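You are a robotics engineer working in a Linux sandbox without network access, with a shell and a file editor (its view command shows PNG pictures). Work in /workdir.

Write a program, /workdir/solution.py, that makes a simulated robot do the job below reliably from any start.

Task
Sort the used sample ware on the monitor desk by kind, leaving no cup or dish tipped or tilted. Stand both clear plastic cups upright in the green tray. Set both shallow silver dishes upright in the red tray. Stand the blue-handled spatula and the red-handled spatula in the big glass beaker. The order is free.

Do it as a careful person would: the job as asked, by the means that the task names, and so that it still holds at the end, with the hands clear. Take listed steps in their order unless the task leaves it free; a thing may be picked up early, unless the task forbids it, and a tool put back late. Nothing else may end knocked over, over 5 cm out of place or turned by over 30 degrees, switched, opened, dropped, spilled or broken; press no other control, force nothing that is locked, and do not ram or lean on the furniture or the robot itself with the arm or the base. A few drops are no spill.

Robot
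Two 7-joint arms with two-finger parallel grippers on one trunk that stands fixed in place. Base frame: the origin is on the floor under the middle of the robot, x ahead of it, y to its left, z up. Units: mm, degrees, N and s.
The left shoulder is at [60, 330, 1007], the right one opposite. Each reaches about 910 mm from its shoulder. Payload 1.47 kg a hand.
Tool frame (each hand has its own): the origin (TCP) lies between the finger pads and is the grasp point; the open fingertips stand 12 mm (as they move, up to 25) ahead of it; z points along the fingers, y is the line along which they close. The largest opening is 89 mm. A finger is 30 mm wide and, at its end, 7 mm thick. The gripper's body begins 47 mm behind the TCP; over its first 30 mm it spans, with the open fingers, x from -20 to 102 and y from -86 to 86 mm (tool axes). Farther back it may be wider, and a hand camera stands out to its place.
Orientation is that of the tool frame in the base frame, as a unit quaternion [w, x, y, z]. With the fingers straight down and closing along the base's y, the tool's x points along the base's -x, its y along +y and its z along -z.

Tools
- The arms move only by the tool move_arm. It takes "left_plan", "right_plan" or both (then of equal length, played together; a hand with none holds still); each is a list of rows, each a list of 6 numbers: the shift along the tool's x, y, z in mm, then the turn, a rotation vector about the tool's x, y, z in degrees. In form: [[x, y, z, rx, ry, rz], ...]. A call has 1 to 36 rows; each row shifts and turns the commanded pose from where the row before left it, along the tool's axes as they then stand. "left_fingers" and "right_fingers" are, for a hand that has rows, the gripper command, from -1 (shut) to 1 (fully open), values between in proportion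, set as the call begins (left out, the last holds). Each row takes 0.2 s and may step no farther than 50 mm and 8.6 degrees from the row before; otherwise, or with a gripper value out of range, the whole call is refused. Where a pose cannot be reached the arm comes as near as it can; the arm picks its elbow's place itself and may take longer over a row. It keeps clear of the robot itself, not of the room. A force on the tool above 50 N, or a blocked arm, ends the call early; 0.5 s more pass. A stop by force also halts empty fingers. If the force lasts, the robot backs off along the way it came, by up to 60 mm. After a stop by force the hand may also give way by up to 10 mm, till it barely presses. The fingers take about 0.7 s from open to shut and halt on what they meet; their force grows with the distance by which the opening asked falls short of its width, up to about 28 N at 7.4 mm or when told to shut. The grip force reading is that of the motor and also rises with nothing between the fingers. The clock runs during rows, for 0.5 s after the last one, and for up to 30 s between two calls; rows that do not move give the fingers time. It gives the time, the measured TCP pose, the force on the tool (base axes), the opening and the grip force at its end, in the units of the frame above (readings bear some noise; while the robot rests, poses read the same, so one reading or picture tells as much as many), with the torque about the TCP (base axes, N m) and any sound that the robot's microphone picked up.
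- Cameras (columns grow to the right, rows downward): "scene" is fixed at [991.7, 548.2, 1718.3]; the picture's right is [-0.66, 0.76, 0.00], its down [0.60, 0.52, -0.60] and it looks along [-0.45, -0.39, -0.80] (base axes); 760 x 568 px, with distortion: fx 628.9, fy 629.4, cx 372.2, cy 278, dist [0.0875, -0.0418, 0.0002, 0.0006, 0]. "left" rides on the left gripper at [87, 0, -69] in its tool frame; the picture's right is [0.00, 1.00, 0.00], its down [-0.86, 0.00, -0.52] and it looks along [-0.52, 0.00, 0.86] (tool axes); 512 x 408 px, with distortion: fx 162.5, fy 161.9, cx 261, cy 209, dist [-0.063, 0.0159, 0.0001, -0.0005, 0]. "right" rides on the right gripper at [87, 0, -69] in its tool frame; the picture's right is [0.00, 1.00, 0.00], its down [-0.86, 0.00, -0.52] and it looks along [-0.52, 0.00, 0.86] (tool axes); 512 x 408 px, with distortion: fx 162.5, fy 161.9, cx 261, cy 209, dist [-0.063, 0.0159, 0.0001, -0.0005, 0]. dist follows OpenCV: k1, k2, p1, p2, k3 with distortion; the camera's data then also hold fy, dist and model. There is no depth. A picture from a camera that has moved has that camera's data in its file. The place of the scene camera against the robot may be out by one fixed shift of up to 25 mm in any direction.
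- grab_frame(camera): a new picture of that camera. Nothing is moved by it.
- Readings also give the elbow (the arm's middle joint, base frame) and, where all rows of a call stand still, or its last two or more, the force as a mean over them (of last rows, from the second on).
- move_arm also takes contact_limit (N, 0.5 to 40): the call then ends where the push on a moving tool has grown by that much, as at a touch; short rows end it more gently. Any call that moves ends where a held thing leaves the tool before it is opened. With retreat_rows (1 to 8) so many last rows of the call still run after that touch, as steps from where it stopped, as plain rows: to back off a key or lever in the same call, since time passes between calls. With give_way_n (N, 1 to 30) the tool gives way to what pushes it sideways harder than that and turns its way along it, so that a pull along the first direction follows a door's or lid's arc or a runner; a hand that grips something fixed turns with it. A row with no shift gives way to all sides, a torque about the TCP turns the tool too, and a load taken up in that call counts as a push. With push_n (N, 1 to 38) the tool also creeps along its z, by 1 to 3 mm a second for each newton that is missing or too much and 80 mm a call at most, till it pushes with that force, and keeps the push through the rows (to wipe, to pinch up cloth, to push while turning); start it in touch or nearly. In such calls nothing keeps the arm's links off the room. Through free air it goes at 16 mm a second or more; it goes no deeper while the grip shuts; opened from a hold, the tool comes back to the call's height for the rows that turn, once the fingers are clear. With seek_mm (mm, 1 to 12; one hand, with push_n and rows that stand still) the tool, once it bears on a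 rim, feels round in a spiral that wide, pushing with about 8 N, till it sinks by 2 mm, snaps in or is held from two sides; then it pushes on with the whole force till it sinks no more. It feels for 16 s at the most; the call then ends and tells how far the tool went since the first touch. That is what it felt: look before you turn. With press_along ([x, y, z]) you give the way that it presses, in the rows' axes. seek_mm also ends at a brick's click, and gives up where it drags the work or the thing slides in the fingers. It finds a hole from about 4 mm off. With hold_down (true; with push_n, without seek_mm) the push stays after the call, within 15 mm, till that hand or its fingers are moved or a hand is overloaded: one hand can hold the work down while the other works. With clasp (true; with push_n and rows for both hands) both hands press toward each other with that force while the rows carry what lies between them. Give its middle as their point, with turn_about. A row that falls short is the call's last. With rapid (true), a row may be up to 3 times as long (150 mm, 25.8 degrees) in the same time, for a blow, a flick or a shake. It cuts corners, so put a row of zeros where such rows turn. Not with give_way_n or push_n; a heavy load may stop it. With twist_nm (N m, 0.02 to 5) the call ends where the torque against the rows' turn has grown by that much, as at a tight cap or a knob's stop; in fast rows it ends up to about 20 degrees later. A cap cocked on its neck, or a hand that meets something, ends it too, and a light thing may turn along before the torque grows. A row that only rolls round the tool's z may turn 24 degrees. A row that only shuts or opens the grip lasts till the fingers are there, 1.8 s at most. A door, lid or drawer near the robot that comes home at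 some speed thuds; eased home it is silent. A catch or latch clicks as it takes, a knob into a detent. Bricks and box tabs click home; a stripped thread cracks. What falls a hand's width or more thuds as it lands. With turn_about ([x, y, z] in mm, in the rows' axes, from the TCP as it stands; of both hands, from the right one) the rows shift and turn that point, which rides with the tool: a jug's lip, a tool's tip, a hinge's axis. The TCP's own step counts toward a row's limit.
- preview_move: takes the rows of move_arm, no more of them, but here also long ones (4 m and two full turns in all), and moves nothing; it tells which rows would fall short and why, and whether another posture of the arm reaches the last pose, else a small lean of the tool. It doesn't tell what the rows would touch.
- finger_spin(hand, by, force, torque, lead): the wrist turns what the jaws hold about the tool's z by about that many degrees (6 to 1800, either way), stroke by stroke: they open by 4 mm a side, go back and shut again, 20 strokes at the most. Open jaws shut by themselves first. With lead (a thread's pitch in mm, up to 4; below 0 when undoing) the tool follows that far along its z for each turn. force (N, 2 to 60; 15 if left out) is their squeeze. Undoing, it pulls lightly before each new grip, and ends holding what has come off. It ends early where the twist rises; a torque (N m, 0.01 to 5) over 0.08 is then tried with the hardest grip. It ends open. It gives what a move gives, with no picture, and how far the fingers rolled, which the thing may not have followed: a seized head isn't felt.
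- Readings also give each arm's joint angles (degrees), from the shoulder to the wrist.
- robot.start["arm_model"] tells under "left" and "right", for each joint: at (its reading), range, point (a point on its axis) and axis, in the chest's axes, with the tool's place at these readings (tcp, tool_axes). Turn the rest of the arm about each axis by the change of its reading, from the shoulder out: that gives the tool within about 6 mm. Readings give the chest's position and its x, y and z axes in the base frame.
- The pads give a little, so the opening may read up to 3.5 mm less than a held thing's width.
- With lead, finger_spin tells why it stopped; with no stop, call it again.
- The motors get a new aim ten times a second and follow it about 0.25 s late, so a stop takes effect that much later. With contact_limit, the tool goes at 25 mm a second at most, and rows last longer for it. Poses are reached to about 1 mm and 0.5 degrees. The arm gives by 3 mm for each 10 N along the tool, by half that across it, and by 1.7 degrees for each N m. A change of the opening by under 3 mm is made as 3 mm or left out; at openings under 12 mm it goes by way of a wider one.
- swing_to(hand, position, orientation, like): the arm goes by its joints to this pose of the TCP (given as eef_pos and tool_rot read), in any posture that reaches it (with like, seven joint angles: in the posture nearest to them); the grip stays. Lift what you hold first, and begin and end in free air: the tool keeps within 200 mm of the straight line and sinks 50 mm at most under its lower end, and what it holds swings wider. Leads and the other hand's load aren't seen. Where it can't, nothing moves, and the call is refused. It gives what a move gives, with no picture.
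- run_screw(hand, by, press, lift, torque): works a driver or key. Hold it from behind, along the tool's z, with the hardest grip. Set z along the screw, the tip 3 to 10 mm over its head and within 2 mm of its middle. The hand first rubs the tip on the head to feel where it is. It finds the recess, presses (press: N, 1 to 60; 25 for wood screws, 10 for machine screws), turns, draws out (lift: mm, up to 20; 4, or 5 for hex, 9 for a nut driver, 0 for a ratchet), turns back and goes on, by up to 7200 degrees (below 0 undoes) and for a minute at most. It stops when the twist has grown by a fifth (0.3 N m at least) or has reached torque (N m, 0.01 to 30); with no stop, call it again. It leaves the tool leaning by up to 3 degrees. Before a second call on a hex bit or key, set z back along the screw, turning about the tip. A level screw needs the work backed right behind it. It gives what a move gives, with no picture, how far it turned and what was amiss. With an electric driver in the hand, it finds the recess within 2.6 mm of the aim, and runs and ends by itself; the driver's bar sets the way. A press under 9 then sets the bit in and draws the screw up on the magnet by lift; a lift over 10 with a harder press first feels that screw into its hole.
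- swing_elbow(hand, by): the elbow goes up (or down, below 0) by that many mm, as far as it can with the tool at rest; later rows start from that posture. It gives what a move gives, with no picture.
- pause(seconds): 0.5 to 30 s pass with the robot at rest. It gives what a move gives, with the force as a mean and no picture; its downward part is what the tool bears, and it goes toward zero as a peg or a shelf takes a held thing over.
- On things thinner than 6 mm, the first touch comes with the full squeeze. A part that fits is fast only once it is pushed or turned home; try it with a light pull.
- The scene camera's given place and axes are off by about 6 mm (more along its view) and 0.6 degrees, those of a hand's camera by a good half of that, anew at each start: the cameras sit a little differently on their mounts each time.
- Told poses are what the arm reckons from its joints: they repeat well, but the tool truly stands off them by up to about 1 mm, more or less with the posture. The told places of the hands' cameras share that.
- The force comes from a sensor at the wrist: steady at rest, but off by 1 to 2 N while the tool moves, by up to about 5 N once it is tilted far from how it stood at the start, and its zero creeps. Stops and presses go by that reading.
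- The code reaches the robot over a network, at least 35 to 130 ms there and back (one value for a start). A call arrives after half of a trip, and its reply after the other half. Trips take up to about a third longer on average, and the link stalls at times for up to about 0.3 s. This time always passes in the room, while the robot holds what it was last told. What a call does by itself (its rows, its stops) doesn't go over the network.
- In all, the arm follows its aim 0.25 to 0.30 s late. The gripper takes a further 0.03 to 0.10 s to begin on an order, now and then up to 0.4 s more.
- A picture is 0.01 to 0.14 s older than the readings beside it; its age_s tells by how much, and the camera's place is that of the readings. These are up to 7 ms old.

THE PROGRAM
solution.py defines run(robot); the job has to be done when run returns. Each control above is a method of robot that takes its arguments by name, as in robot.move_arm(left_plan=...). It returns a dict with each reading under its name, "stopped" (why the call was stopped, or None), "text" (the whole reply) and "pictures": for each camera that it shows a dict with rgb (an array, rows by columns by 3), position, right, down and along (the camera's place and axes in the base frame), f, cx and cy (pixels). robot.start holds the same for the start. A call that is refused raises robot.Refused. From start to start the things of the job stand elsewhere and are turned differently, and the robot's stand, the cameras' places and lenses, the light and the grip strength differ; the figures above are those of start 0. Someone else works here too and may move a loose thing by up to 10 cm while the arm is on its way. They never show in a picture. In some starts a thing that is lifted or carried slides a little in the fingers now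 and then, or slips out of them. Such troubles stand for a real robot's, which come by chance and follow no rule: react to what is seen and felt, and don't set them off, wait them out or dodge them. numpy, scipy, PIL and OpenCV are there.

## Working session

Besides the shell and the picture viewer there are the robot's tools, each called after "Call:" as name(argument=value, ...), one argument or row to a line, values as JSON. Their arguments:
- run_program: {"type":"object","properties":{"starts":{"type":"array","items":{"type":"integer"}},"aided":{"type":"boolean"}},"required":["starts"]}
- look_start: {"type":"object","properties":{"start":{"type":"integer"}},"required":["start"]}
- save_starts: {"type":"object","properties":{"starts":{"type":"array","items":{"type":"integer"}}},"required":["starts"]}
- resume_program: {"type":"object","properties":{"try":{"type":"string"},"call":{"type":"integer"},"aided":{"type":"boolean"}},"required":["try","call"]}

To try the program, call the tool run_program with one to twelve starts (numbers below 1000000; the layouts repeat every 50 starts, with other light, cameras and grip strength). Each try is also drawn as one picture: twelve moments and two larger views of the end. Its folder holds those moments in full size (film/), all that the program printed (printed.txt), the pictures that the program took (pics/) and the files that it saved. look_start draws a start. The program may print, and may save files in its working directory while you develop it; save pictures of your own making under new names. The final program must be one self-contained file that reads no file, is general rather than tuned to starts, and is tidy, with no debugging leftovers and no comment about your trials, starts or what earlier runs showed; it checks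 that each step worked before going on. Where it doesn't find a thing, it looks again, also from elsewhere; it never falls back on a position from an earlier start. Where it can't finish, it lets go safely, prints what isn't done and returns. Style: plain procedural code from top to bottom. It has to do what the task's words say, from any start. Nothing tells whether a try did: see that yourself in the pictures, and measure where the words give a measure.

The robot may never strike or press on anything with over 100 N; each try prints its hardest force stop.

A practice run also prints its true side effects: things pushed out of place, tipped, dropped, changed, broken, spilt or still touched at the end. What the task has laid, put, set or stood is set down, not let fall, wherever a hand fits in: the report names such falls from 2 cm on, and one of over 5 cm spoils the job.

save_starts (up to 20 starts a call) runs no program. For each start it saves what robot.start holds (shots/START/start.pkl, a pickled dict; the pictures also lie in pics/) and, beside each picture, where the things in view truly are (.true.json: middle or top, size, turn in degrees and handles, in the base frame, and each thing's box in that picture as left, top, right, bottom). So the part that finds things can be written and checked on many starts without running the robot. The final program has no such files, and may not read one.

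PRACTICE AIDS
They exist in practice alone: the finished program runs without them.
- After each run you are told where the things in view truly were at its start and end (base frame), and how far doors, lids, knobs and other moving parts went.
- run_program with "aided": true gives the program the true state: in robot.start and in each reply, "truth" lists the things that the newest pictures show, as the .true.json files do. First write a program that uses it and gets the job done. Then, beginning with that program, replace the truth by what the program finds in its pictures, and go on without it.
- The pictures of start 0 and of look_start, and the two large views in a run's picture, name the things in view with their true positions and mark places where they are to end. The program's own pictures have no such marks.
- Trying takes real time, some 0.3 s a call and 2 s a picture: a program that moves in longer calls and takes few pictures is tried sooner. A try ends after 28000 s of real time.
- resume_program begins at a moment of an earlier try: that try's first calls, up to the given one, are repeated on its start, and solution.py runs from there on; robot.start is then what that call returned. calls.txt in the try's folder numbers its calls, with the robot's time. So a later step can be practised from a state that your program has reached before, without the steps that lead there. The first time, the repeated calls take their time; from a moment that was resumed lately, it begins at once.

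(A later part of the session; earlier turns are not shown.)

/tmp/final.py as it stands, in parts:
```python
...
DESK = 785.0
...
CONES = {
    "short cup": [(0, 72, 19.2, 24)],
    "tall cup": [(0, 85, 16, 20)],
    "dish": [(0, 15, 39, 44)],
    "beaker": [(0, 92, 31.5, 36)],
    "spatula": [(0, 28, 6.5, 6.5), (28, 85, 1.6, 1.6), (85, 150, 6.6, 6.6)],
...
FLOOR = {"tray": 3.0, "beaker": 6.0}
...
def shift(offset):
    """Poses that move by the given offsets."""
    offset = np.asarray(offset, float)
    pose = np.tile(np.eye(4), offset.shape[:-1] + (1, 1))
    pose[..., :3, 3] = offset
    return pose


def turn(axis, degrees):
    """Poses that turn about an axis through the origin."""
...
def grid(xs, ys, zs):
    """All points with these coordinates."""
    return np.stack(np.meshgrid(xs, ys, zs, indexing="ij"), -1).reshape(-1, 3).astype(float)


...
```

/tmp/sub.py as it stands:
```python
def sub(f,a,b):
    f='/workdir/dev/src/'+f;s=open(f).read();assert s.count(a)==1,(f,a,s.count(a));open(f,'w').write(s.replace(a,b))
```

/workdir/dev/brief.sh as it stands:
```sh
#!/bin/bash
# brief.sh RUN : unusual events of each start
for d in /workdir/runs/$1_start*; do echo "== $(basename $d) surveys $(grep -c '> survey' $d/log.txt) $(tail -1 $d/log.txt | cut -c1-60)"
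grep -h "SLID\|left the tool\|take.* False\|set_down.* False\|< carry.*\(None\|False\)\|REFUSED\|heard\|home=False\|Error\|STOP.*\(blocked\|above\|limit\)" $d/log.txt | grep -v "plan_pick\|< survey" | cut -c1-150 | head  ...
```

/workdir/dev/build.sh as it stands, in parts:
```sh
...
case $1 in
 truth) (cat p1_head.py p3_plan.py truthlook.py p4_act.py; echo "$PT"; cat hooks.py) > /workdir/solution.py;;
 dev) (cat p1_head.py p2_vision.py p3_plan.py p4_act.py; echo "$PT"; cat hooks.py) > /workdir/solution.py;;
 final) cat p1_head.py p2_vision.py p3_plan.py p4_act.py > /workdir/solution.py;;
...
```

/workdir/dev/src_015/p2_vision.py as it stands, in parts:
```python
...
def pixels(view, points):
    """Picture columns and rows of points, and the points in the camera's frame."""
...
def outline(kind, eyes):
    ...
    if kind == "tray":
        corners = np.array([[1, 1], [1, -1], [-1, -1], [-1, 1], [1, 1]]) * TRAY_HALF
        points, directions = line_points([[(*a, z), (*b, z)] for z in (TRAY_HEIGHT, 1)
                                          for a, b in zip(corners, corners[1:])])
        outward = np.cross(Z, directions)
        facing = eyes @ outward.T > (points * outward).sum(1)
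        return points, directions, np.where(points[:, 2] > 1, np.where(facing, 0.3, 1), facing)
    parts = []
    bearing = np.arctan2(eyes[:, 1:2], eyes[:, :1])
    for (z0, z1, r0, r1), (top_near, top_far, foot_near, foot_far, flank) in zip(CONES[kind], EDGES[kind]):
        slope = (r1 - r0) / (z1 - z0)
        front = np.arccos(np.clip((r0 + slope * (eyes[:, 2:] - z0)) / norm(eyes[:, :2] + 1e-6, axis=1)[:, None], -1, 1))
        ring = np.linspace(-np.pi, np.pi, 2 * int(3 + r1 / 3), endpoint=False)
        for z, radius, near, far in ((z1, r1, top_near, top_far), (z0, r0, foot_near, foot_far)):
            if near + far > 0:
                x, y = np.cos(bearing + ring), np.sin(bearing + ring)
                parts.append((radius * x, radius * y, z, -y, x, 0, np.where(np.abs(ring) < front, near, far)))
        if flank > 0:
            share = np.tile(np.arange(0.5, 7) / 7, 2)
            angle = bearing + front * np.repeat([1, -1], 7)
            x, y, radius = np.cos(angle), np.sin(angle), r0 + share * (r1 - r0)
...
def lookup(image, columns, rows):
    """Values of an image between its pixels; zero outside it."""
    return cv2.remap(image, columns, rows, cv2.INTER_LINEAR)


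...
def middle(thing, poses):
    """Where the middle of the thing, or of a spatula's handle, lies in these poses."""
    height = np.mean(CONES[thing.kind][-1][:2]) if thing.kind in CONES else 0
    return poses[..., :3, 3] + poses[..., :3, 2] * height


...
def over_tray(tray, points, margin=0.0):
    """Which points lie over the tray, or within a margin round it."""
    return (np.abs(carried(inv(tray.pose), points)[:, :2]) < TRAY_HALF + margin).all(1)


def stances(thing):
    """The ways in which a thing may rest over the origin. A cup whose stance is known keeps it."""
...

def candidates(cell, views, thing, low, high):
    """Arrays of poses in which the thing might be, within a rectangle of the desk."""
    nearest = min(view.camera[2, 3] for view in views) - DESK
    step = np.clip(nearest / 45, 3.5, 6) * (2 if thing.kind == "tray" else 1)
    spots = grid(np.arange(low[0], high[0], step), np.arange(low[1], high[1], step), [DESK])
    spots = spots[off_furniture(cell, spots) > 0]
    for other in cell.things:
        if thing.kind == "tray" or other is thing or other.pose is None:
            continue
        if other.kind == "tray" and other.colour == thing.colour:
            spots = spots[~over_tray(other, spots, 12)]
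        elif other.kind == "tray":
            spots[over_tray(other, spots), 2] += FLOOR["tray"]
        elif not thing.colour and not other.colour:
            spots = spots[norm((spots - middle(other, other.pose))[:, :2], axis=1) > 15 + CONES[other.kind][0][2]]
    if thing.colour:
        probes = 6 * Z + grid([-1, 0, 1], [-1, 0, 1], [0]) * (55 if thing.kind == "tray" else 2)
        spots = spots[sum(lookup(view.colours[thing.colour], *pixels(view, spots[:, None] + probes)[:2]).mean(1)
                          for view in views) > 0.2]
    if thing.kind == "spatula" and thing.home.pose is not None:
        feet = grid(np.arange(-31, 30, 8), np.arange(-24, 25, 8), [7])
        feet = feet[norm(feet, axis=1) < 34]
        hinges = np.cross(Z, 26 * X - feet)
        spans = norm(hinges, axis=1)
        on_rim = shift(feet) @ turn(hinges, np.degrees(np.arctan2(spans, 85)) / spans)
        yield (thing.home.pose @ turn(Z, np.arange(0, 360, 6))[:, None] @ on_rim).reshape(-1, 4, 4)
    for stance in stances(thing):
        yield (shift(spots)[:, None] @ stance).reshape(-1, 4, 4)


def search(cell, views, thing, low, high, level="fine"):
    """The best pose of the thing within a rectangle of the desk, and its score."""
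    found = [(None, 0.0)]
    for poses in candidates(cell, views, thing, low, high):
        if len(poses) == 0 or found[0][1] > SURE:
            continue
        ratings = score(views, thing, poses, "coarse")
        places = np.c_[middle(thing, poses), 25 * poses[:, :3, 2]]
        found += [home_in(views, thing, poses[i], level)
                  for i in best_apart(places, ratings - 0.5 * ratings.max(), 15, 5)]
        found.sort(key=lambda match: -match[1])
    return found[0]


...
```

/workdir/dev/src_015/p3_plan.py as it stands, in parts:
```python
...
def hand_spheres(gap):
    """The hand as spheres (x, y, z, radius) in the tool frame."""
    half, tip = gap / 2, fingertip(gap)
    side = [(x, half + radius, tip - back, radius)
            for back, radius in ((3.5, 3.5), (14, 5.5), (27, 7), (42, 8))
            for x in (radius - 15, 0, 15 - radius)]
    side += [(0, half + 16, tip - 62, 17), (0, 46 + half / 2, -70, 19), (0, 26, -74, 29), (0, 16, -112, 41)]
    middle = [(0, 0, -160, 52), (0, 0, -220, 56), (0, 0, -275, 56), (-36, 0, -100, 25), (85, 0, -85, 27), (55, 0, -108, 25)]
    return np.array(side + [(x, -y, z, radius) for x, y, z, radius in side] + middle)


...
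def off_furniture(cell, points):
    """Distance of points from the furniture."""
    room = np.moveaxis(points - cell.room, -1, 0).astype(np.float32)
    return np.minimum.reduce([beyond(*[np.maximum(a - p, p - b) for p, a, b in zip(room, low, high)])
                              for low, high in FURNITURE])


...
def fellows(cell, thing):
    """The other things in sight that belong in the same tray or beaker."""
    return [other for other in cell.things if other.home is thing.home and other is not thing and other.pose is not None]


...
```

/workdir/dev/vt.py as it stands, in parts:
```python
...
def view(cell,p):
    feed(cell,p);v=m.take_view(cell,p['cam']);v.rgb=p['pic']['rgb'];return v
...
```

```bash
cd /workdir; export OMP_NUM_THREADS=1; python - <<'E'
exec(open('/tmp/sub.py').read())
s=open('/workdir/dev/src/p2_vision.py').read()
a=s.index('def candidates(');b=s.index('def search(')
new='''def resting_spots(cell, views, thing, low, high):
    """Points of the desk and of the trays' floors, within a rectangle, at which the thing might rest."""
    nearest = min(view.camera[2, 3] for view in views) - DESK
    step = np.clip(max(nearest / 45, (high - low)[1] / 250), 3.5, 6) * (2 if thing.kind == "tray" else 1)
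    spots = grid(np.arange(low[0], high[0], step), np.arange(low[1], high[1], step), [DESK])
    spots = spots[off_furniture(cell, spots) > 0]
    for other in cell.things:
        if thing.kind == "tray" or other is thing or other.pose is None:
            continue
        if other.kind == "tray" and other.colour == thing.colour:
            spots = spots[~over_tray(other, spots, 12)]
        elif other.kind == "tray":
            spots[over_tray(other, spots), 2] += FLOOR["tray"]
        elif not thing.colour and not other.colour:
            spots = spots[norm((spots - middle(other, other.pose))[:, :2], axis=1) > 15 + CONES[other.kind][0][2]]
    if thing.colour is None or len(spots) == 0:
        return spots
    probes = spots[:, None] + 6 * Z + grid([-1, 0, 1], [-1, 0, 1], [0]) * (55 if thing.kind == "tray" else 2)
    painted = sum(lookup(view.colours[thing.colour], *pixels(view, probes)[:2]).mean(1) for view in views)
    return spots[painted > 0.2]


def candidates(cell, views, thing, low, high):
    """Arrays of poses in which the thing might be: leaning in the beaker, or resting within a rectangle."""
    spots = resting_spots(cell, views, thing, low, high)
    arrays = [shift(spots)[:, None] @ stance for stance in stances(thing)]
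    if thing.kind == "spatula" and thing.home.pose is not None:
        feet = grid(np.arange(-31, 30, 8), np.arange(-24, 25, 8), [7])
        feet = feet[norm(feet, axis=1) < 34]
        hinges = np.cross(Z, 26 * X - feet)
        spans = norm(hinges, axis=1)
        on_rim = shift(feet) @ turn(hinges, np.degrees(np.arctan2(spans, 85)) / spans)
        arrays.insert(0, thing.home.pose @ turn(Z, np.arange(0, 360, 6))[:, None] @ on_rim)
    return [poses.reshape(-1, 4, 4) for poses in arrays]


'''
open('/workdir/dev/src/p2_vision.py','w').write(s[:a]+new+s[b:])
sub('p2_vision.py','''        front = np.arccos(np.clip((r0 + slope * (eyes[:, 2:] - z0)) / norm(eyes[:, :2] + 1e-6, axis=1)[:, None], -1, 1))
''','''        front = np.arccos(np.clip((r0 + slope * (eyes[:, 2:] - z0)) / off_axis, -1, 1))
''')
sub('p2_vision.py','''    bearing = np.arctan2(eyes[:, 1:2], eyes[:, :1])
''','''    bearing, off_axis = np.arctan2(eyes[:, 1:2], eyes[:, :1]), norm(eyes[:, :2] + 1e-6, axis=1)[:, None]
''')
sub('p3_plan.py','''    middle = [(0, 0, -160, 52), (0, 0, -220, 56), (0, 0, -275, 56), (-36, 0, -100, 25), (85, 0, -85, 27), (55, 0, -108, 25)]
    return np.array(side + [(x, -y, z, radius) for x, y, z, radius in side] + middle)''','''    body = [(0, 0, -160, 52), (0, 0, -220, 56), (0, 0, -275, 56), (-36, 0, -100, 25)]
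    camera = [(85, 0, -85, 27), (55, 0, -108, 25)]
    return np.array(side + [(x, -y, z, radius) for x, y, z, radius in side] + body + camera)''')
sub('p3_plan.py','''    return [other for other in cell.things if other.home is thing.home and other is not thing and other.pose is not None]''','''    return [other for other in cell.things
            if other.home is thing.home and other is not thing and other.pose is not None]''')
E
cat /tmp/t25.py; dev/build.sh dev; grep -n "candidates" dev/*.py /tmp/t25.py | head
```

```text
"replay the final survey of each run with spatulas unknown"
import sys,glob; sys.path.insert(0,'/workdir/dev')
from vt import *
from numpy.linalg import norm,inv
for d in sys.argv[1:]:
    P=loadrun(d);cell=newcell();f=f'/tmp/cal_{d}.pkl'
    if not os.path.exists(f):
        V=[view(cell,p) for p in P[:8]]
        m.find_room(cell,V);m.find_things(cell,V,'coarse',.36);m.calibrate(cell,V);m.find_things(cell,V,'fine',.36)
        pickle.dump((cell.mounts,cell.room,[t.pose for t in cell.things]),open(f,'wb'))
    cell.mounts,cell.room,poses=pickle.load(open(f,'rb'))
    I=[i for i,p in enumerate(P) if p['tag'].startswith('survey')][-8:]
    V=[view(cell,P[i]) for i in I];T=poses_from_truth(m,[t for i in I for t in P[i]['truth']])[0]
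    for t in cell.things: t.pose=None
    t0=time.time();m.find_things(cell,V,'fine',.36);o=[]
    for t in cell.things[2:]:
        if t.pose is None: o.append(t.name+' None');continue
        q=min(T[t.kind],key=lambda q:norm(m.middle(t,q)-m.middle(t,t.pose)))
        o.append(f'{t.name[:3]} r{m.score(V,t,t.pose[None])[0]:.2f} e{norm(m.middle(t,q)-m.middle(t,t.pose)):.0f} l{m.lean_of(t.pose):.0f}/{m.lean_of(q):.0f}'+('' if t.home is None or m.is_home(t) else ' NOTHOME'))
    print(d,' | '.join(o),'%.0fs'%(time.time()-t0),flush=True)
1234 /workdir/solution.py
```

Call:
run_program(
  starts=[101,102,103,104,105,106,107,108],
  aided=true,
)

```text
start 101: the program ran to its end; ended at 367 s after 216 calls; force stops 0; side effects: none; picture: runs/017_start101/film.png
truly, at the start (base frame, mm): tall sample cup middle [607.0, -31.0, 828.0], turned -85.0 degrees; passed tray top [678.0, 356.0, 788.0], turned -133.0 degrees; sample cup middle [614.0, 43.0, 821.0], turned 3.0 degrees; weighing dish middle [520.0, 50.0, 793.0], turned -90.0 degrees; rejected tray top [526.0, -411.0, 788.0], turned -47.0 degrees; weighing dish middle [710.0, -230.0, 793.0], turned -90.0 degrees; lab spatula middle [516.0, -220.0, 791.0], turned -28.0 degrees; mixing beaker middle [748.0, 10.0, 831.0], turned 156.0 degrees; lab spatula middle [504.0, -105.0, 791.0], turned 148.0 degrees
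truly, at the end (base frame, mm): tall sample cup middle [691.0, 391.0, 831.0], turned -55.0 degrees; passed tray top [678.0, 356.0, 788.0], turned -133.0 degrees; sample cup middle [659.0, 324.0, 824.0], turned 63.0 degrees; weighing dish middle [510.0, -370.0, 795.0], turned -91.0 degrees; rejected tray top [526.0, -411.0, 788.0], turned -47.0 degrees; weighing dish middle [548.0, -454.0, 795.0], turned -165.0 degrees; lab spatula middle [755.0, 19.0, 855.0], turned -112.0 degrees; mixing beaker middle [748.0, 10.0, 831.0], turned 156.0 degrees; lab spatula middle [758.0, 5.0, 855.0], turned 171.0 degrees; rejected tray middle [526.0, -411.0, 796.0], turned -47.0 degrees
truly, parts that move: die plug knob slides from 0 (shut) to 35 (open) mm: 0 at the start, 0 to 0 on the way, 0 at the end; computer power button slides from 0 (shut) to 4 (open) mm: -0 at the start, -0 to -0 on the way, -0 at the end; melt flow tester start button slides from 0 (shut) to 4 (open) mm: -0 at the start, -0 to -0 on the way, -0 at the end; melt flow tester heat button slides from 0 (shut) to 4 (open) mm: -0 at the start, -0 to -0 on the way, -0 at the end; near chair seat turns from 0 (shut) to 360 (open) degrees: -0 at the start, -0 to -0 on the way, -0 at the end; left desk outlet switch turns from 0 (shut) to 24 (open) degrees: 24 at the start, 24 to 24 on the way, 24 at the end
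All the ware is sorted.

start 102: the program ran to its end; ended at 324 s after 189 calls; force stops 0; side effects: none; picture: runs/017_start102/film.png
truly, at the start (base frame, mm): tall sample cup middle [592.0, 47.0, 828.0], turned 70.0 degrees; passed tray top [634.0, 415.0, 788.0], turned -179.0 degrees; sample cup middle [612.0, 202.0, 821.0], turned 152.0 degrees; weighing dish middle [481.0, 190.0, 793.0], turned 176.0 degrees; rejected tray top [500.0, -356.0, 788.0], turned -85.0 degrees; weighing dish middle [710.0, -130.0, 793.0], turned -90.0 degrees; lab spatula middle [530.0, 30.0, 791.0], turned -90.0 degrees; mixing beaker middle [767.0, 45.0, 831.0], turned -87.0 degrees; lab spatula middle [637.0, -29.0, 791.0], turned -164.0 degrees; rejected tray middle [500.0, -356.0, 796.0], turned -85.0 degrees; passed tray middle [634.0, 415.0, 796.0], turned -179.0 degrees
truly, at the end (base frame, mm): tall sample cup middle [673.0, 408.0, 831.0], turned 85.0 degrees; passed tray top [634.0, 415.0, 788.0], turned -179.0 degrees; sample cup middle [597.0, 416.0, 824.0], turned 151.0 degrees; weighing dish middle [484.0, -311.0, 795.0], turned -108.0 degrees; rejected tray top [500.0, -356.0, 788.0], turned -85.0 degrees; weighing dish middle [523.0, -398.0, 795.0], turned -134.0 degrees; lab spatula middle [777.0, 49.0, 855.0], turned -141.0 degrees; mixing beaker middle [767.0, 45.0, 831.0], turned -87.0 degrees; lab spatula middle [775.0, 37.0, 856.0], turned 161.0 degrees; melt flow tester start button middle [569.0, -692.0, 847.0], slid to -0.0 (shut 0.0, open 4.0); rejected tray middle [500.0, -356.0, 796.0], turned -85.0 degrees; melt flow tester heat button middle [569.0, -726.0, 847.0], slid to -0.0 (shut 0.0, open 4.0); melt flow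 tester purge button middle [569.0, -760.0, 847.0], slid to -0.0 (shut 0.0, open 4.0)
truly, parts that move: die plug knob slides from 0 (shut) to 35 (open) mm: 0 at the start, 0 to 0 on the way, 0 at the end; melt flow tester start button slides from 0 (shut) to 4 (open) mm: -0 at the start, -0 to -0 on the way, -0 at the end; melt flow tester heat button slides from 0 (shut) to 4 (open) mm: -0 at the start, -0 to -0 on the way, -0 at the end; melt flow tester purge button slides from 0 (shut) to 4 (open) mm: -0 at the start, -0 to -0 on the way, -0 at the end; computer power button slides from 0 (shut) to 4 (open) mm: -0 at the start, -0 to -0 on the way, -0 at the end; melt flow tester cut button slides from 0 (shut) to 4 (open) mm: -0 at the start, -0 to -0 on the way, -0 at the end; melt flow tester power switch turns from 0 (shut) to 24 (open) degrees: -0 at the start, -0 to -0 on the way, -0 at the end; near chair seat turns from 0 (shut) to 360 (open) degrees: -0 at the start, -0 to -0 on the way, -0 at the end
All the ware is sorted.

start 103: the program ran to its end; ended at 551 s after 303 calls; force stops 0; side effects: none; picture: runs/017_start103/film.png
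truly, at the start (base frame, mm): tall sample cup middle [674.0, 53.0, 828.0], turned -166.0 degrees; passed tray top [620.0, 504.0, 788.0], turned -15.0 degrees; sample cup middle [662.0, 225.0, 821.0], turned -132.0 degrees; weighing dish middle [501.0, 177.0, 793.0], turned 5.0 degrees; rejected tray top [517.0, -292.0, 788.0], turned -95.0 degrees; weighing dish middle [710.0, -130.0, 793.0], turned -90.0 degrees; lab spatula middle [568.0, -78.0, 791.0], turned -178.0 degrees; mixing beaker middle [756.0, 187.0, 831.0], turned 96.0 degrees; lab spatula middle [587.0, 86.0, 791.0], turned 104.0 degrees
truly, at the end (base frame, mm): tall sample cup middle [586.0, 521.0, 831.0], turned -149.0 degrees; passed tray top [620.0, 504.0, 788.0], turned -15.0 degrees; sample cup middle [656.0, 487.0, 824.0], turned -136.0 degrees; weighing dish middle [510.0, -246.0, 795.0], turned -11.0 degrees; rejected tray top [518.0, -291.0, 788.0], turned -95.0 degrees; weighing dish middle [511.0, -338.0, 795.0], turned 118.0 degrees; lab spatula middle [762.0, 196.0, 854.0], turned -137.0 degrees; mixing beaker middle [756.0, 187.0, 831.0], turned 96.0 degrees; lab spatula middle [747.0, 196.0, 853.0], turned -45.0 degrees; melt flow tester start button middle [569.0, -692.0, 847.0], slid to -0.0 (shut 0.0, open 4.0); melt flow tester heat button middle [569.0, -726.0, 847.0], slid to -0.0 (shut 0.0, open 4.0); melt flow tester purge button middle [569.0, -760.0, 847.0], slid to -0.0 (shut 0.0, open 4.0)
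truly, parts that move: die plug knob slides from 0 (shut) to 35 (open) mm: 0 at the start, 0 to 0 on the way, 0 at the end; melt flow tester start button slides from 0 (shut) to 4 (open) mm: -0 at the start, -0 to -0 on the way, -0 at the end; melt flow tester heat button slides from 0 (shut) to 4 (open) mm: -0 at the start, -0 to -0 on the way, -0 at the end; melt flow tester purge button slides from 0 (shut) to 4 (open) mm: -0 at the start, -0 to -0 on the way, -0 at the end; computer power button slides from 0 (shut) to 4 (open) mm: -0 at the start, -0 to -0 on the way, -0 at the end; melt flow tester cut button slides from 0 (shut) to 4 (open) mm: -0 at the start, -0 to -0 on the way, -0 at the end; melt flow tester power switch turns from 0 (shut) to 24 (open) degrees: -0 at the start, -0 to -0 on the way, -0 at the end; near chair seat turns from 0 (shut) to 360 (open) degrees: -0 at the start, -0 to -0 on the way, -0 at the end
All the ware is sorted.

start 104: the program ran to its end; ended at 496 s after 278 calls; force stops 0; side effects: none; picture: runs/017_start104/film.png
truly, at the start (base frame, mm): tall sample cup middle [626.0, -75.0, 828.0], turned 173.0 degrees; passed tray top [588.0, 415.0, 788.0], turned 147.0 degrees; sample cup middle [629.0, 87.0, 821.0], turned -154.0 degrees; weighing dish middle [526.0, 62.0, 793.0], turned -2.0 degrees; rejected tray top [653.0, -399.0, 788.0], turned -162.0 degrees; weighing dish middle [710.0, -230.0, 793.0], turned -90.0 degrees; lab spatula middle [518.0, -54.0, 791.0], turned -26.0 degrees; mixing beaker middle [740.0, 233.0, 831.0], turned 134.0 degrees; lab spatula middle [530.0, -150.0, 791.0], turned 0.0 degrees
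truly, at the end (base frame, mm): tall sample cup middle [562.0, 444.0, 831.0], turned 143.0 degrees; passed tray top [588.0, 415.0, 788.0], turned 147.0 degrees; sample cup middle [617.0, 390.0, 824.0], turned 175.0 degrees; weighing dish middle [704.0, -399.0, 795.0], turned -1.0 degrees; rejected tray top [653.0, -399.0, 788.0], turned -162.0 degrees; weighing dish middle [616.0, -426.0, 795.0], turned -149.0 degrees; lab spatula middle [744.0, 243.0, 855.0], turned -137.0 degrees; mixing beaker middle [740.0, 233.0, 831.0], turned 134.0 degrees; lab spatula middle [754.0, 233.0, 857.0], turned -151.0 degrees; die plug knob middle [712.0, -744.0, 1052.0], slid to 0.0 (shut 0.0, open 35.0); passed tray middle [588.0, 415.0, 796.0], turned 147.0 degrees
truly, parts that move: die plug knob slides from 0 (shut) to 35 (open) mm: 0 at the start, 0 to 0 on the way, 0 at the end; computer power button slides from 0 (shut) to 4 (open) mm: -0 at the start, -0 to -0 on the way, -0 at the end; melt flow tester start button slides from 0 (shut) to 4 (open) mm: -0 at the start, -0 to -0 on the way, -0 at the end; melt flow tester heat button slides from 0 (shut) to 4 (open) mm: -0 at the start, -0 to -0 on the way, -0 at the end; near chair seat turns from 0 (shut) to 360 (open) degrees: -0 at the start, -0 to -0 on the way, -0 at the end; far chair seat turns from 0 (shut) to 360 (open) degrees: -0 at the start, -0 to -0 on the way, -0 at the end; strand knock-off pin slides from 0 (shut) to 25 (open) mm: 0 at the start, 0 to 0 on the way, 0 at the end; left desk outlet switch turns from 0 (shut) to 24 (open) degrees: 24 at the start, 24 to 24 on the way, 24 at the end
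All the ware is sorted.

start 105: the program ran to its end; ended at 458 s after 258 calls; force stops 0; side effects: pass tray was pushed out of place; picture: runs/017_start105/film.png
truly, at the start (base frame, mm): tall sample cup middle [636.0, 43.0, 828.0], turned 23.0 degrees; passed tray top [581.0, 458.0, 788.0], turned -139.0 degrees; sample cup middle [674.0, 176.0, 821.0], turned 1.0 degrees; weighing dish middle [525.0, 211.0, 793.0], turned 90.0 degrees; rejected tray top [585.0, -369.0, 788.0], turned -179.0 degrees; weighing dish middle [710.0, -130.0, 793.0], turned -90.0 degrees; lab spatula middle [528.0, 5.0, 791.0], turned 52.0 degrees; mixing beaker middle [777.0, 381.0, 831.0], turned -98.0 degrees; lab spatula middle [524.0, -129.0, 791.0], turned 39.0 degrees
truly, at the end (base frame, mm): tall sample cup middle [618.0, 131.0, 831.0], turned 6.0 degrees; passed tray top [628.0, 82.0, 788.0], turned -112.0 degrees; sample cup middle [620.0, 48.0, 824.0], turned 133.0 degrees; weighing dish middle [636.0, -375.0, 795.0], turned 7.0 degrees; rejected tray top [585.0, -369.0, 788.0], turned -179.0 degrees; weighing dish middle [545.0, -386.0, 795.0], turned 32.0 degrees; lab spatula middle [788.0, 383.0, 856.0], turned -139.0 degrees; mixing beaker middle [777.0, 381.0, 831.0], turned -98.0 degrees; lab spatula middle [779.0, 393.0, 856.0], turned -124.0 degrees; melt flow tester start button middle [569.0, -692.0, 847.0], slid to -0.0 (shut 0.0, open 4.0); melt flow tester heat button middle [569.0, -726.0, 847.0], slid to -0.0 (shut 0.0, open 4.0); melt flow tester purge button middle [569.0, -760.0, 847.0], slid to -0.0 (shut 0.0, open 4.0)
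truly, parts that move: die plug knob slides from 0 (shut) to 35 (open) mm: 0 at the start, 0 to 0 on the way, 0 at the end; melt flow tester start button slides from 0 (shut) to 4 (open) mm: -0 at the start, -0 to -0 on the way, -0 at the end; melt flow tester heat button slides from 0 (shut) to 4 (open) mm: -0 at the start, -0 to -0 on the way, -0 at the end; melt flow tester purge button slides from 0 (shut) to 4 (open) mm: -0 at the start, -0 to -0 on the way, -0 at the end; computer power button slides from 0 (shut) to 4 (open) mm: -0 at the start, -0 to -0 on the way, -0 at the end; melt flow tester cut button slides from 0 (shut) to 4 (open) mm: -0 at the start, -0 to -0 on the way, -0 at the end; melt flow tester power switch turns from 0 (shut) to 24 (open) degrees: -0 at the start, -0 to -0 on the way, -0 at the end; near chair seat turns from 0 (shut) to 360 (open) degrees: -0 at the start, -0 to -0 on the way, -0 at the end
All the ware is sorted.

start 106: the program ran to its end; ended at 393 s after 214 calls; force stops 0; side effects: none; picture: runs/017_start106/film.png
truly, at the start (base frame, mm): tall sample cup middle [554.0, -36.0, 828.0], turned 18.0 degrees; passed tray top [529.0, 380.0, 788.0], turned 98.0 degrees; sample cup middle [673.0, 76.0, 821.0], turned -62.0 degrees; weighing dish middle [520.0, 150.0, 793.0], turned -90.0 degrees; rejected tray top [598.0, -367.0, 788.0], turned -75.0 degrees; weighing dish middle [710.0, -130.0, 793.0], turned -90.0 degrees; lab spatula middle [529.0, 50.0, 791.0], turned -166.0 degrees; mixing beaker middle [743.0, 380.0, 831.0], turned -18.0 degrees; lab spatula middle [539.0, -119.0, 791.0], turned 157.0 degrees; passed tray middle [529.0, 380.0, 796.0], turned 98.0 degrees
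truly, at the end (base frame, mm): tall sample cup middle [533.0, 420.0, 831.0], turned 17.0 degrees; passed tray top [529.0, 380.0, 788.0], turned 98.0 degrees; sample cup middle [528.0, 342.0, 824.0], turned -124.0 degrees; weighing dish middle [604.0, -317.0, 795.0], turned -164.0 degrees; rejected tray top [598.0, -367.0, 788.0], turned -75.0 degrees; weighing dish middle [626.0, -405.0, 795.0], turned -121.0 degrees; lab spatula middle [742.0, 391.0, 855.0], turned -105.0 degrees; mixing beaker middle [743.0, 380.0, 831.0], turned -18.0 degrees; lab spatula middle [755.0, 386.0, 857.0], turned -118.0 degrees; die plug knob middle [713.0, -644.0, 1052.0], slid to 0.0 (shut 0.0, open 35.0); melt flow tester start button middle [569.0, -692.0, 847.0], slid to -0.0 (shut 0.0, open 4.0); passed tray middle [529.0, 380.0, 796.0], turned 98.0 degrees; melt flow tester heat button middle [569.0, -726.0, 847.0], slid to -0.0 (shut 0.0, open 4.0); melt flow tester purge button middle [569.0, -760.0, 847.0], slid to -0.0 (shut 0.0, open 4.0)
truly, parts that move: die plug knob slides from 0 (shut) to 35 (open) mm: 0 at the start, 0 to 0 on the way, 0 at the end; melt flow tester start button slides from 0 (shut) to 4 (open) mm: -0 at the start, -0 to -0 on the way, -0 at the end; melt flow tester heat button slides from 0 (shut) to 4 (open) mm: -0 at the start, -0 to -0 on the way, -0 at the end; melt flow tester purge button slides from 0 (shut) to 4 (open) mm: -0 at the start, -0 to -0 on the way, -0 at the end; computer power button slides from 0 (shut) to 4 (open) mm: -0 at the start, -0 to -0 on the way, -0 at the end; melt flow tester cut button slides from 0 (shut) to 4 (open) mm: -0 at the start, -0 to -0 on the way, -0 at the end; near chair seat turns from 0 (shut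) to 360 (open) degrees: -0 at the start, -0 to -0 on the way, -0 at the end
All the ware is sorted.

start 107: the program ran to its end; ended at 337 s after 190 calls; force stops 0; side effects: none; picture: runs/017_start107/film.png
truly, at the start (base frame, mm): tall sample cup middle [673.0, 10.0, 828.0], turned -90.0 degrees; passed tray top [547.0, 382.0, 788.0], turned 177.0 degrees; sample cup middle [655.0, 158.0, 821.0], turned -70.0 degrees; weighing dish middle [564.0, 210.0, 793.0], turned -4.0 degrees; rejected tray top [666.0, -310.0, 788.0], turned 86.0 degrees; weighing dish middle [710.0, -130.0, 793.0], turned -90.0 degrees; lab spatula middle [549.0, 34.0, 791.0], turned 176.0 degrees; mixing beaker middle [715.0, 348.0, 831.0], turned -166.0 degrees; lab spatula middle [540.0, -79.0, 791.0], turned 33.0 degrees
truly, at the end (base frame, mm): tall sample cup middle [509.0, 377.0, 831.0], turned -107.0 degrees; passed tray top [547.0, 382.0, 788.0], turned 177.0 degrees; sample cup middle [586.0, 386.0, 824.0], turned -55.0 degrees; weighing dish middle [688.0, -262.0, 795.0], turned -78.0 degrees; rejected tray top [666.0, -310.0, 788.0], turned 86.0 degrees; weighing dish middle [680.0, -354.0, 795.0], turned -119.0 degrees; lab spatula middle [708.0, 363.0, 859.0], turned -112.0 degrees; mixing beaker middle [715.0, 348.0, 831.0], turned -166.0 degrees; lab spatula middle [722.0, 356.0, 854.0], turned -114.0 degrees; die plug knob middle [713.0, -644.0, 1052.0], slid to 0.0 (shut 0.0, open 35.0); melt flow tester start button middle [569.0, -692.0, 847.0], slid to -0.0 (shut 0.0, open 4.0); melt flow tester heat button middle [569.0, -726.0, 847.0], slid to -0.0 (shut 0.0, open 4.0); passed tray middle [547.0, 382.0, 796.0], turned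 177.0 degrees; melt flow tester purge button middle [569.0, -760.0, 847.0], slid to -0.0 (shut 0.0, open 4.0)
truly, parts that move: die plug knob slides from 0 (shut) to 35 (open) mm: 0 at the start, 0 to 0 on the way, 0 at the end; melt flow tester start button slides from 0 (shut) to 4 (open) mm: -0 at the start, -0 to -0 on the way, -0 at the end; melt flow tester heat button slides from 0 (shut) to 4 (open) mm: -0 at the start, -0 to -0 on the way, -0 at the end; melt flow tester purge button slides from 0 (shut) to 4 (open) mm: -0 at the start, -0 to -0 on the way, -0 at the end; computer power button slides from 0 (shut) to 4 (open) mm: -0 at the start, -0 to -0 on the way, -0 at the end; melt flow tester cut button slides from 0 (shut) to 4 (open) mm: -0 at the start, -0 to -0 on the way, -0 at the end; melt flow tester power switch turns from 0 (shut) to 24 (open) degrees: -0 at the start, -0 to -0 on the way, -0 at the end; near chair seat turns from 0 (shut) to 360 (open) degrees: -0 at the start, -0 to -0 on the way, -0 at the end
All the ware is sorted.

start 108: the program ran to its end; ended at 360 s after 200 calls; force stops 0; side effects: none; picture: runs/017_start108/film.png
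truly, at the start (base frame, mm): tall sample cup middle [663.0, 126.0, 828.0], turned 91.0 degrees; passed tray top [570.0, 548.0, 788.0], turned 164.0 degrees; sample cup middle [674.0, 192.0, 821.0], turned 58.0 degrees; weighing dish middle [520.0, 150.0, 793.0], turned -90.0 degrees; rejected tray top [663.0, -372.0, 788.0], turned -90.0 degrees; weighing dish middle [710.0, -130.0, 793.0], turned -90.0 degrees; lab spatula middle [530.0, 30.0, 791.0], turned -90.0 degrees; mixing beaker middle [770.0, 268.0, 831.0], turned -66.0 degrees; lab spatula middle [458.0, -104.0, 791.0], turned 100.0 degrees
truly, at the end (base frame, mm): tall sample cup middle [611.0, 546.0, 831.0], turned 151.0 degrees; passed tray top [570.0, 548.0, 788.0], turned 163.0 degrees; sample cup middle [533.0, 556.0, 824.0], turned -137.0 degrees; weighing dish middle [681.0, -326.0, 795.0], turned 172.0 degrees; rejected tray top [663.0, -372.0, 788.0], turned -90.0 degrees; weighing dish middle [680.0, -417.0, 795.0], turned -119.0 degrees; lab spatula middle [773.0, 279.0, 856.0], turned -131.0 degrees; mixing beaker middle [770.0, 268.0, 831.0], turned -66.0 degrees; lab spatula middle [782.0, 270.0, 856.0], turned -141.0 degrees; melt flow tester start button middle [569.0, -692.0, 847.0], slid to -0.0 (shut 0.0, open 4.0); passed tray middle [570.0, 548.0, 796.0], turned 163.0 degrees; melt flow tester heat button middle [569.0, -726.0, 847.0], slid to -0.0 (shut 0.0, open 4.0); melt flow tester purge button middle [569.0, -760.0, 847.0], slid to -0.0 (shut 0.0, open 4.0)
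truly, parts that move: die plug knob slides from 0 (shut) to 35 (open) mm: 0 at the start, 0 to 0 on the way, 0 at the end; melt flow tester start button slides from 0 (shut) to 4 (open) mm: -0 at the start, -0 to -0 on the way, -0 at the end; melt flow tester heat button slides from 0 (shut) to 4 (open) mm: -0 at the start, -0 to -0 on the way, -0 at the end; melt flow tester purge button slides from 0 (shut) to 4 (open) mm: -0 at the start, -0 to -0 on the way, -0 at the end; computer power button slides from 0 (shut) to 4 (open) mm: -0 at the start, -0 to -0 on the way, -0 at the end; melt flow tester cut button slides from 0 (shut) to 4 (open) mm: -0 at the start, -0 to -0 on the way, -0 at the end; melt flow tester power switch turns from 0 (shut) to 24 (open) degrees: -0 at the start, -0 to -0 on the way, -0 at the end; far chair seat turns from 0 (shut) to 360 (open) degrees: -0 at the start, -0 to -0 on the way, -0 at the end
All the ware is sorted.
```

```bash
cd /workdir; dev/brief.sh 017 | cut -c1-200 | head -70; echo; sed -n '26,135p' runs/017_start105/log.txt | cut -c1-260
```

```text
== 017_start101 surveys 3 cpu 78
== 017_start102 surveys 2 cpu 74
== 017_start103 surveys 4 cpu 123
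< take short cup False (1s)
  #123 t221 move r [537, -298, 880]  gap 0.0 STOP 8 (right hand): the held thing left the tool; the commanded pose is no F[0.3, -0.8, 0.2] dish(598,-3
 < carry right second dish True None (1s)
< put second dish home=False doubt=True (1s)
 < carry left blue spatula True None (1s)
== 017_start104 surveys 4 cpu 170
< take red spatula False (1s)
  #192 t352 move l [609, 178, 964] [26, 40, 7, 66, -39, 102, -50] gap 0.0 STOP 28 (left hand): the held thing left the tool; the commanded pose is no 
 < carry left red spatula True None (1s)
< put red spatula home=False doubt=True (1s)
== 017_start105 surveys 3 cpu 103
 < set_down left tall cup False (0s)
 < set_down left tall cup False (0s)
 < set_down left tall cup False (0s)
 < set_down left tall cup False (0s)
 < carry left tall cup False None (1s)
 < carry left tall cup False [657.   0. 785.] (1s)
 < set_down left tall cup False (0s)
 < carry left tall cup False None (2s)
< put tall cup home=False doubt=True (9s)
== 017_start106 surveys 2 cpu 93
 < carry right red spatula False [645.6  57.6 791. ] (1s)
< put red spatula home=False doubt=False (2s)
== 017_start107 surveys 2 cpu 77
== 017_start108 surveys 2 cpu 82
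< take first dish False (0s)

< plan_pick tall cup True left cost 6.8 z [ 16.8  -4.5 -98.5] x [ 95.1 -25.5  17.4] (5s)
> take tall cup
 #24 t58 swin r [490, -303, 1112] [26, -22, -16, 119, -14, 68, 5] gap 88.8  
 #25 t59 swin r [340, -520, 1150] [24, -35, -37, 110, -20, 99, -12] gap 88.8  
 #26 t60 swin l [545, 322, 1119] [23, -5, -17, 100, -10, 78, 0] gap 88.8  
 #27 t62 swin l [618, 48, 966] [28, 23, 0, 89, -3, 58, 14] gap 88.8  
 #28 t64 move l [618, 50, 966]  gap 69.9  
 #29 t65 move l [618, 52, 966]  gap 69.9  
 #30 pic 8 left 
    ~ tall cup   (636,46,828 l0) r0.65 e3
 #31 t66 move l [628, 48, 902]  gap 69.9  
 #32 pic 9 left 
    ~ tall cup   (636,46,828 l0) r0.73 e3
 #33 t68 move l [629, 46, 900]  gap 69.9  
 #34 t70 move l [636, 46, 858]  gap 69.9  
 #35 pic 10 left 
    ~ tall cup   (636,45,828 l0) r0.68 e2
 #36 t72 move l [636, 46, 858]  gap 36.9  
< take tall cup True (1s)
> put tall cup
 #37 t73 move l [636, 46, 897]  gap 36.9  tall(637,44,866 y22 t1)
 #38 pic 11 left 
 > carry left tall cup True
  #39 t79 move l [561, 360, 897] [5, 5, -10, 126, 6, 39, -24] gap 36.9  tall(561,362,850 y21 t3)
  #40 pic 12 left 
  #41 t82 move l [592, 494, 895]  gap 36.9  tall(588,493,832 y21 t4)
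  #42 pic 13 left 
 < carry left tall cup True [592.5 492.9 788. ] (1s)
 > set_down left tall cup
  #43 t84 move l [592, 493, 895]  gap 36.9  tall(589,491,832 y21 t4)
  #44 t85 move l [592, 493, 895]  gap 36.9 STOP 2 (left hand): the force on the tool changed by as much as was asked;  F[-0.1, 0.1, 0.0] 
  #45 t86 move l [592, 493, 895]  gap 36.9 STOP 2 (left hand): the force on the tool changed by as much as was asked;  F[0.0, 0.3, 0.2] 
  #46 t86 move l [592, 493, 895]  gap 36.9  
 < set_down left tall cup False (0s)
 #47 pic 14 left 
 > carry left tall cup True
  #48 t91 move l [556, 426, 896] [-6, 8, -9, 122, 14, 46, -68] gap 36.9  tall(553,428,833 y-9 t2)
  #49 pic 15 left 
 < carry left tall cup True [555.4 425.9 788. ] (1s)
 > set_down left tall cup
  #50 t92 move l [556, 426, 896]  gap 36.9  
  #51 t93 move l [557, 426, 894] [-6, 8, -9, 121, 14, 46, -69] gap 36.9 STOP 3 (left hand): the force on the tool changed by as much as was asked;  F[-0.6, 0.0, 1.0] tall(553,428,831 y-9 t3)
  #52 t94 move l [556, 427, 894]  gap 36.9 STOP 2 (left hand): the force on the tool changed by as much as was asked;  F[-0.5, -0.2, 0.9] 
  #53 t95 move l [556, 425, 895]  gap 36.9  tall(551,428,832 y-10 t2)
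 < set_down left tall cup False (0s)
 #54 pic 16 left 
 > carry left tall cup True
  #55 t100 move l [615, 479, 896] [-5, 18, -13, 109, 14, 45, -41] gap 36.9  tall(610,478,833 y20 t2)
  #56 pic 17 left 
 < carry left tall cup True [613.8 478.1 788. ] (1s)
 > set_down left tall cup
  #57 t101 move l [614, 478, 897]  gap 36.9  
  #58 t102 move l [614, 478, 894] [-5, 18, -13, 109, 14, 45, -41] gap 36.9 STOP 3 (left hand): the force on the tool changed by as much as was asked;  F[-0.2, 0.1, 0.5] tall(609,477,831 y21 t3)
  #59 t103 move l [614, 478, 894]  gap 36.9 STOP 2 (left hand): the force on the tool changed by as much as was asked;  F[-0.2, 0.5, 0.6] 
  #60 t104 move l [614, 478, 896]  gap 36.9  
 < set_down left tall cup False (0s)
 #61 pic 18 left 
 > carry left tall cup True
  #62 t108 move l [545, 462, 896] [-6, 6, -12, 124, 13, 43, -57] gap 36.9  tall(540,463,833 y5 t2)
  #63 pic 19 left 
 < carry left tall cup True [546.8 462.  788. ] (1s)
 > set_down left tall cup
  #64 t110 move l [546, 462, 896]  gap 36.9  tall(542,464,833 y6 t2)
  #65 t111 move l [547, 462, 894] [-6, 7, -11, 124, 13, 43, -57] gap 36.9 STOP 3 (left hand): the force on the tool changed by as much as was asked;  F[-0.2, 0.0, 0.9] tall(542,463,831 y6 t2)
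  #66 t112 move l [547, 462, 894]  gap 36.9 STOP 2 (left hand): the force on the tool changed by as much as was asked;  F[-0.6, 0.0, 0.6] 
  #67 t113 move l [547, 462, 896]  gap 36.9  
 < set_down left tall cup False (0s)
 #68 pic 20 left 
 > carry left tall cup False
  #69 t118 move l [609, 125, 896] [18, 19, 2, 108, 1, 42, -11] gap 36.9  tall(603,126,834 y5 t2) cup(676,174,821 y2 t0) dish(500,110,793 y33 t0) green(598,221,796 y-119 t0)
  #70 pic 21 left 
  #71 t121 move l [638, -11, 896]  gap 36.9  tall(631,-9,834 y6 t2) cup(729,104,821 y104 t0) dish(469,19,793 y-21 t0) spat(515,-44,791 y23 t0) green(620,85,796 y-116 t0)
  #72 pic 22 left 
     ~ short cup  MOVED 91 (727,106,821 l0) r0.59 e3
 < carry left tall cup False None (1s)
 #73 pic 23 left 
 > carry left tall cup False
  #74 t126 move l [657, 1, 896] [26, 38, 4, 79, -3, 53, 1] gap 36.9  tall(651,2,833 y6 t2) cup(733,103,821 y103 t0) green(628,81,796 y-112 t0)
  #75 pic 24 left 
 < carry left tall cup False [657.   0. 785.] (1s)
 > set_down left tall cup
  #76 t127 move l [657, 0, 896]  gap 36.9  
  #77 t128 move l [658, 0, 894] [26, 38, 4, 79, -3, 53, 0] gap 36.9 STOP 3 (left hand): the force on the tool changed by as much as was asked;  F[-0.5, -0.2, 0.9] tall(650,1,831 y6 t3)
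  #78 t129 move l [657, 0, 894] [26, 38, 4, 79, -3, 53, 0] gap 36.9 STOP 2 (left hand): the force on the tool changed by as much as was asked;  F[-0.3, -0.1, 1.0] 
  #79 t130 move l [657, 1, 896]  gap 36.9  
 < set_down left tall cup False (0s)
 #80 pic 25 left 
 > carry left tall cup False
  #81 t132 move l [653, 19, 896]  gap 36.9  tall(646,20,833 y6 t3)
  #82 pic 26 left 
  #83 t136 move l [627, 130, 895] [16, 22, 3, 104, 0, 44, -11] gap 36.9  tall(620,132,833 y6 t3)
  #84 pic 27 left 
     ~ blue spatula  MOVED 84 (475,-63,791 l90) r0.62 e2
 < carry left tall cup False None (2s)
 #85 t138 move l [627, 130, 894] [16, 22, 3, 104, 0, 44, -11] gap 36.9 STOP 3 (left hand): the force on the tool changed by as much as was asked;  F[-0.6, 0.0, 1.0] tall(620,131,831 y6 t3)
 #86 t139 move l [627, 130, 894]  gap 60.3  tall(618,131,831 y6 t0)
 #87 t141 move l [609, 140, 1002]  gap 60.3  
 #88 pic 28 left 
    ~ short cup  MOVED 4 (732,106,821 l0) r0.56 e3
    ~ first dish DOUBT  (527,211,792 l0) r0.02 e200
< put tall cup home=False doubt=True (9s)
> survey 
 #89 t143 swin l [609, 347, 981] [19, 12, -23, 101, 6, 63, -51] gap 60.3  
 #90 t145 swin l [541, 528, 984] [20, 12, -47, 103, 10, 68, -89] gap 60.3  
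 #91 pic 29 left 
 #92 t146 swin l [500, 501, 1001] [20, -11, -40, 123, -5, 56, -46] gap 60.3  
 #93 t148 swin l [470, 440, 1020] [22, -34, -36, 142, -20, 43, -1] gap 60.3  
 #94 pic 30 left 
 #95 t150 swin l [536, 419, 1032] [20, -10, -29, 119, -7, 57, 37] gap 60.3  
 #96 t153 swin l [600, 331, 1000] [22, 13, -25, 96, 6, 71, 76] gap 60.3  
```

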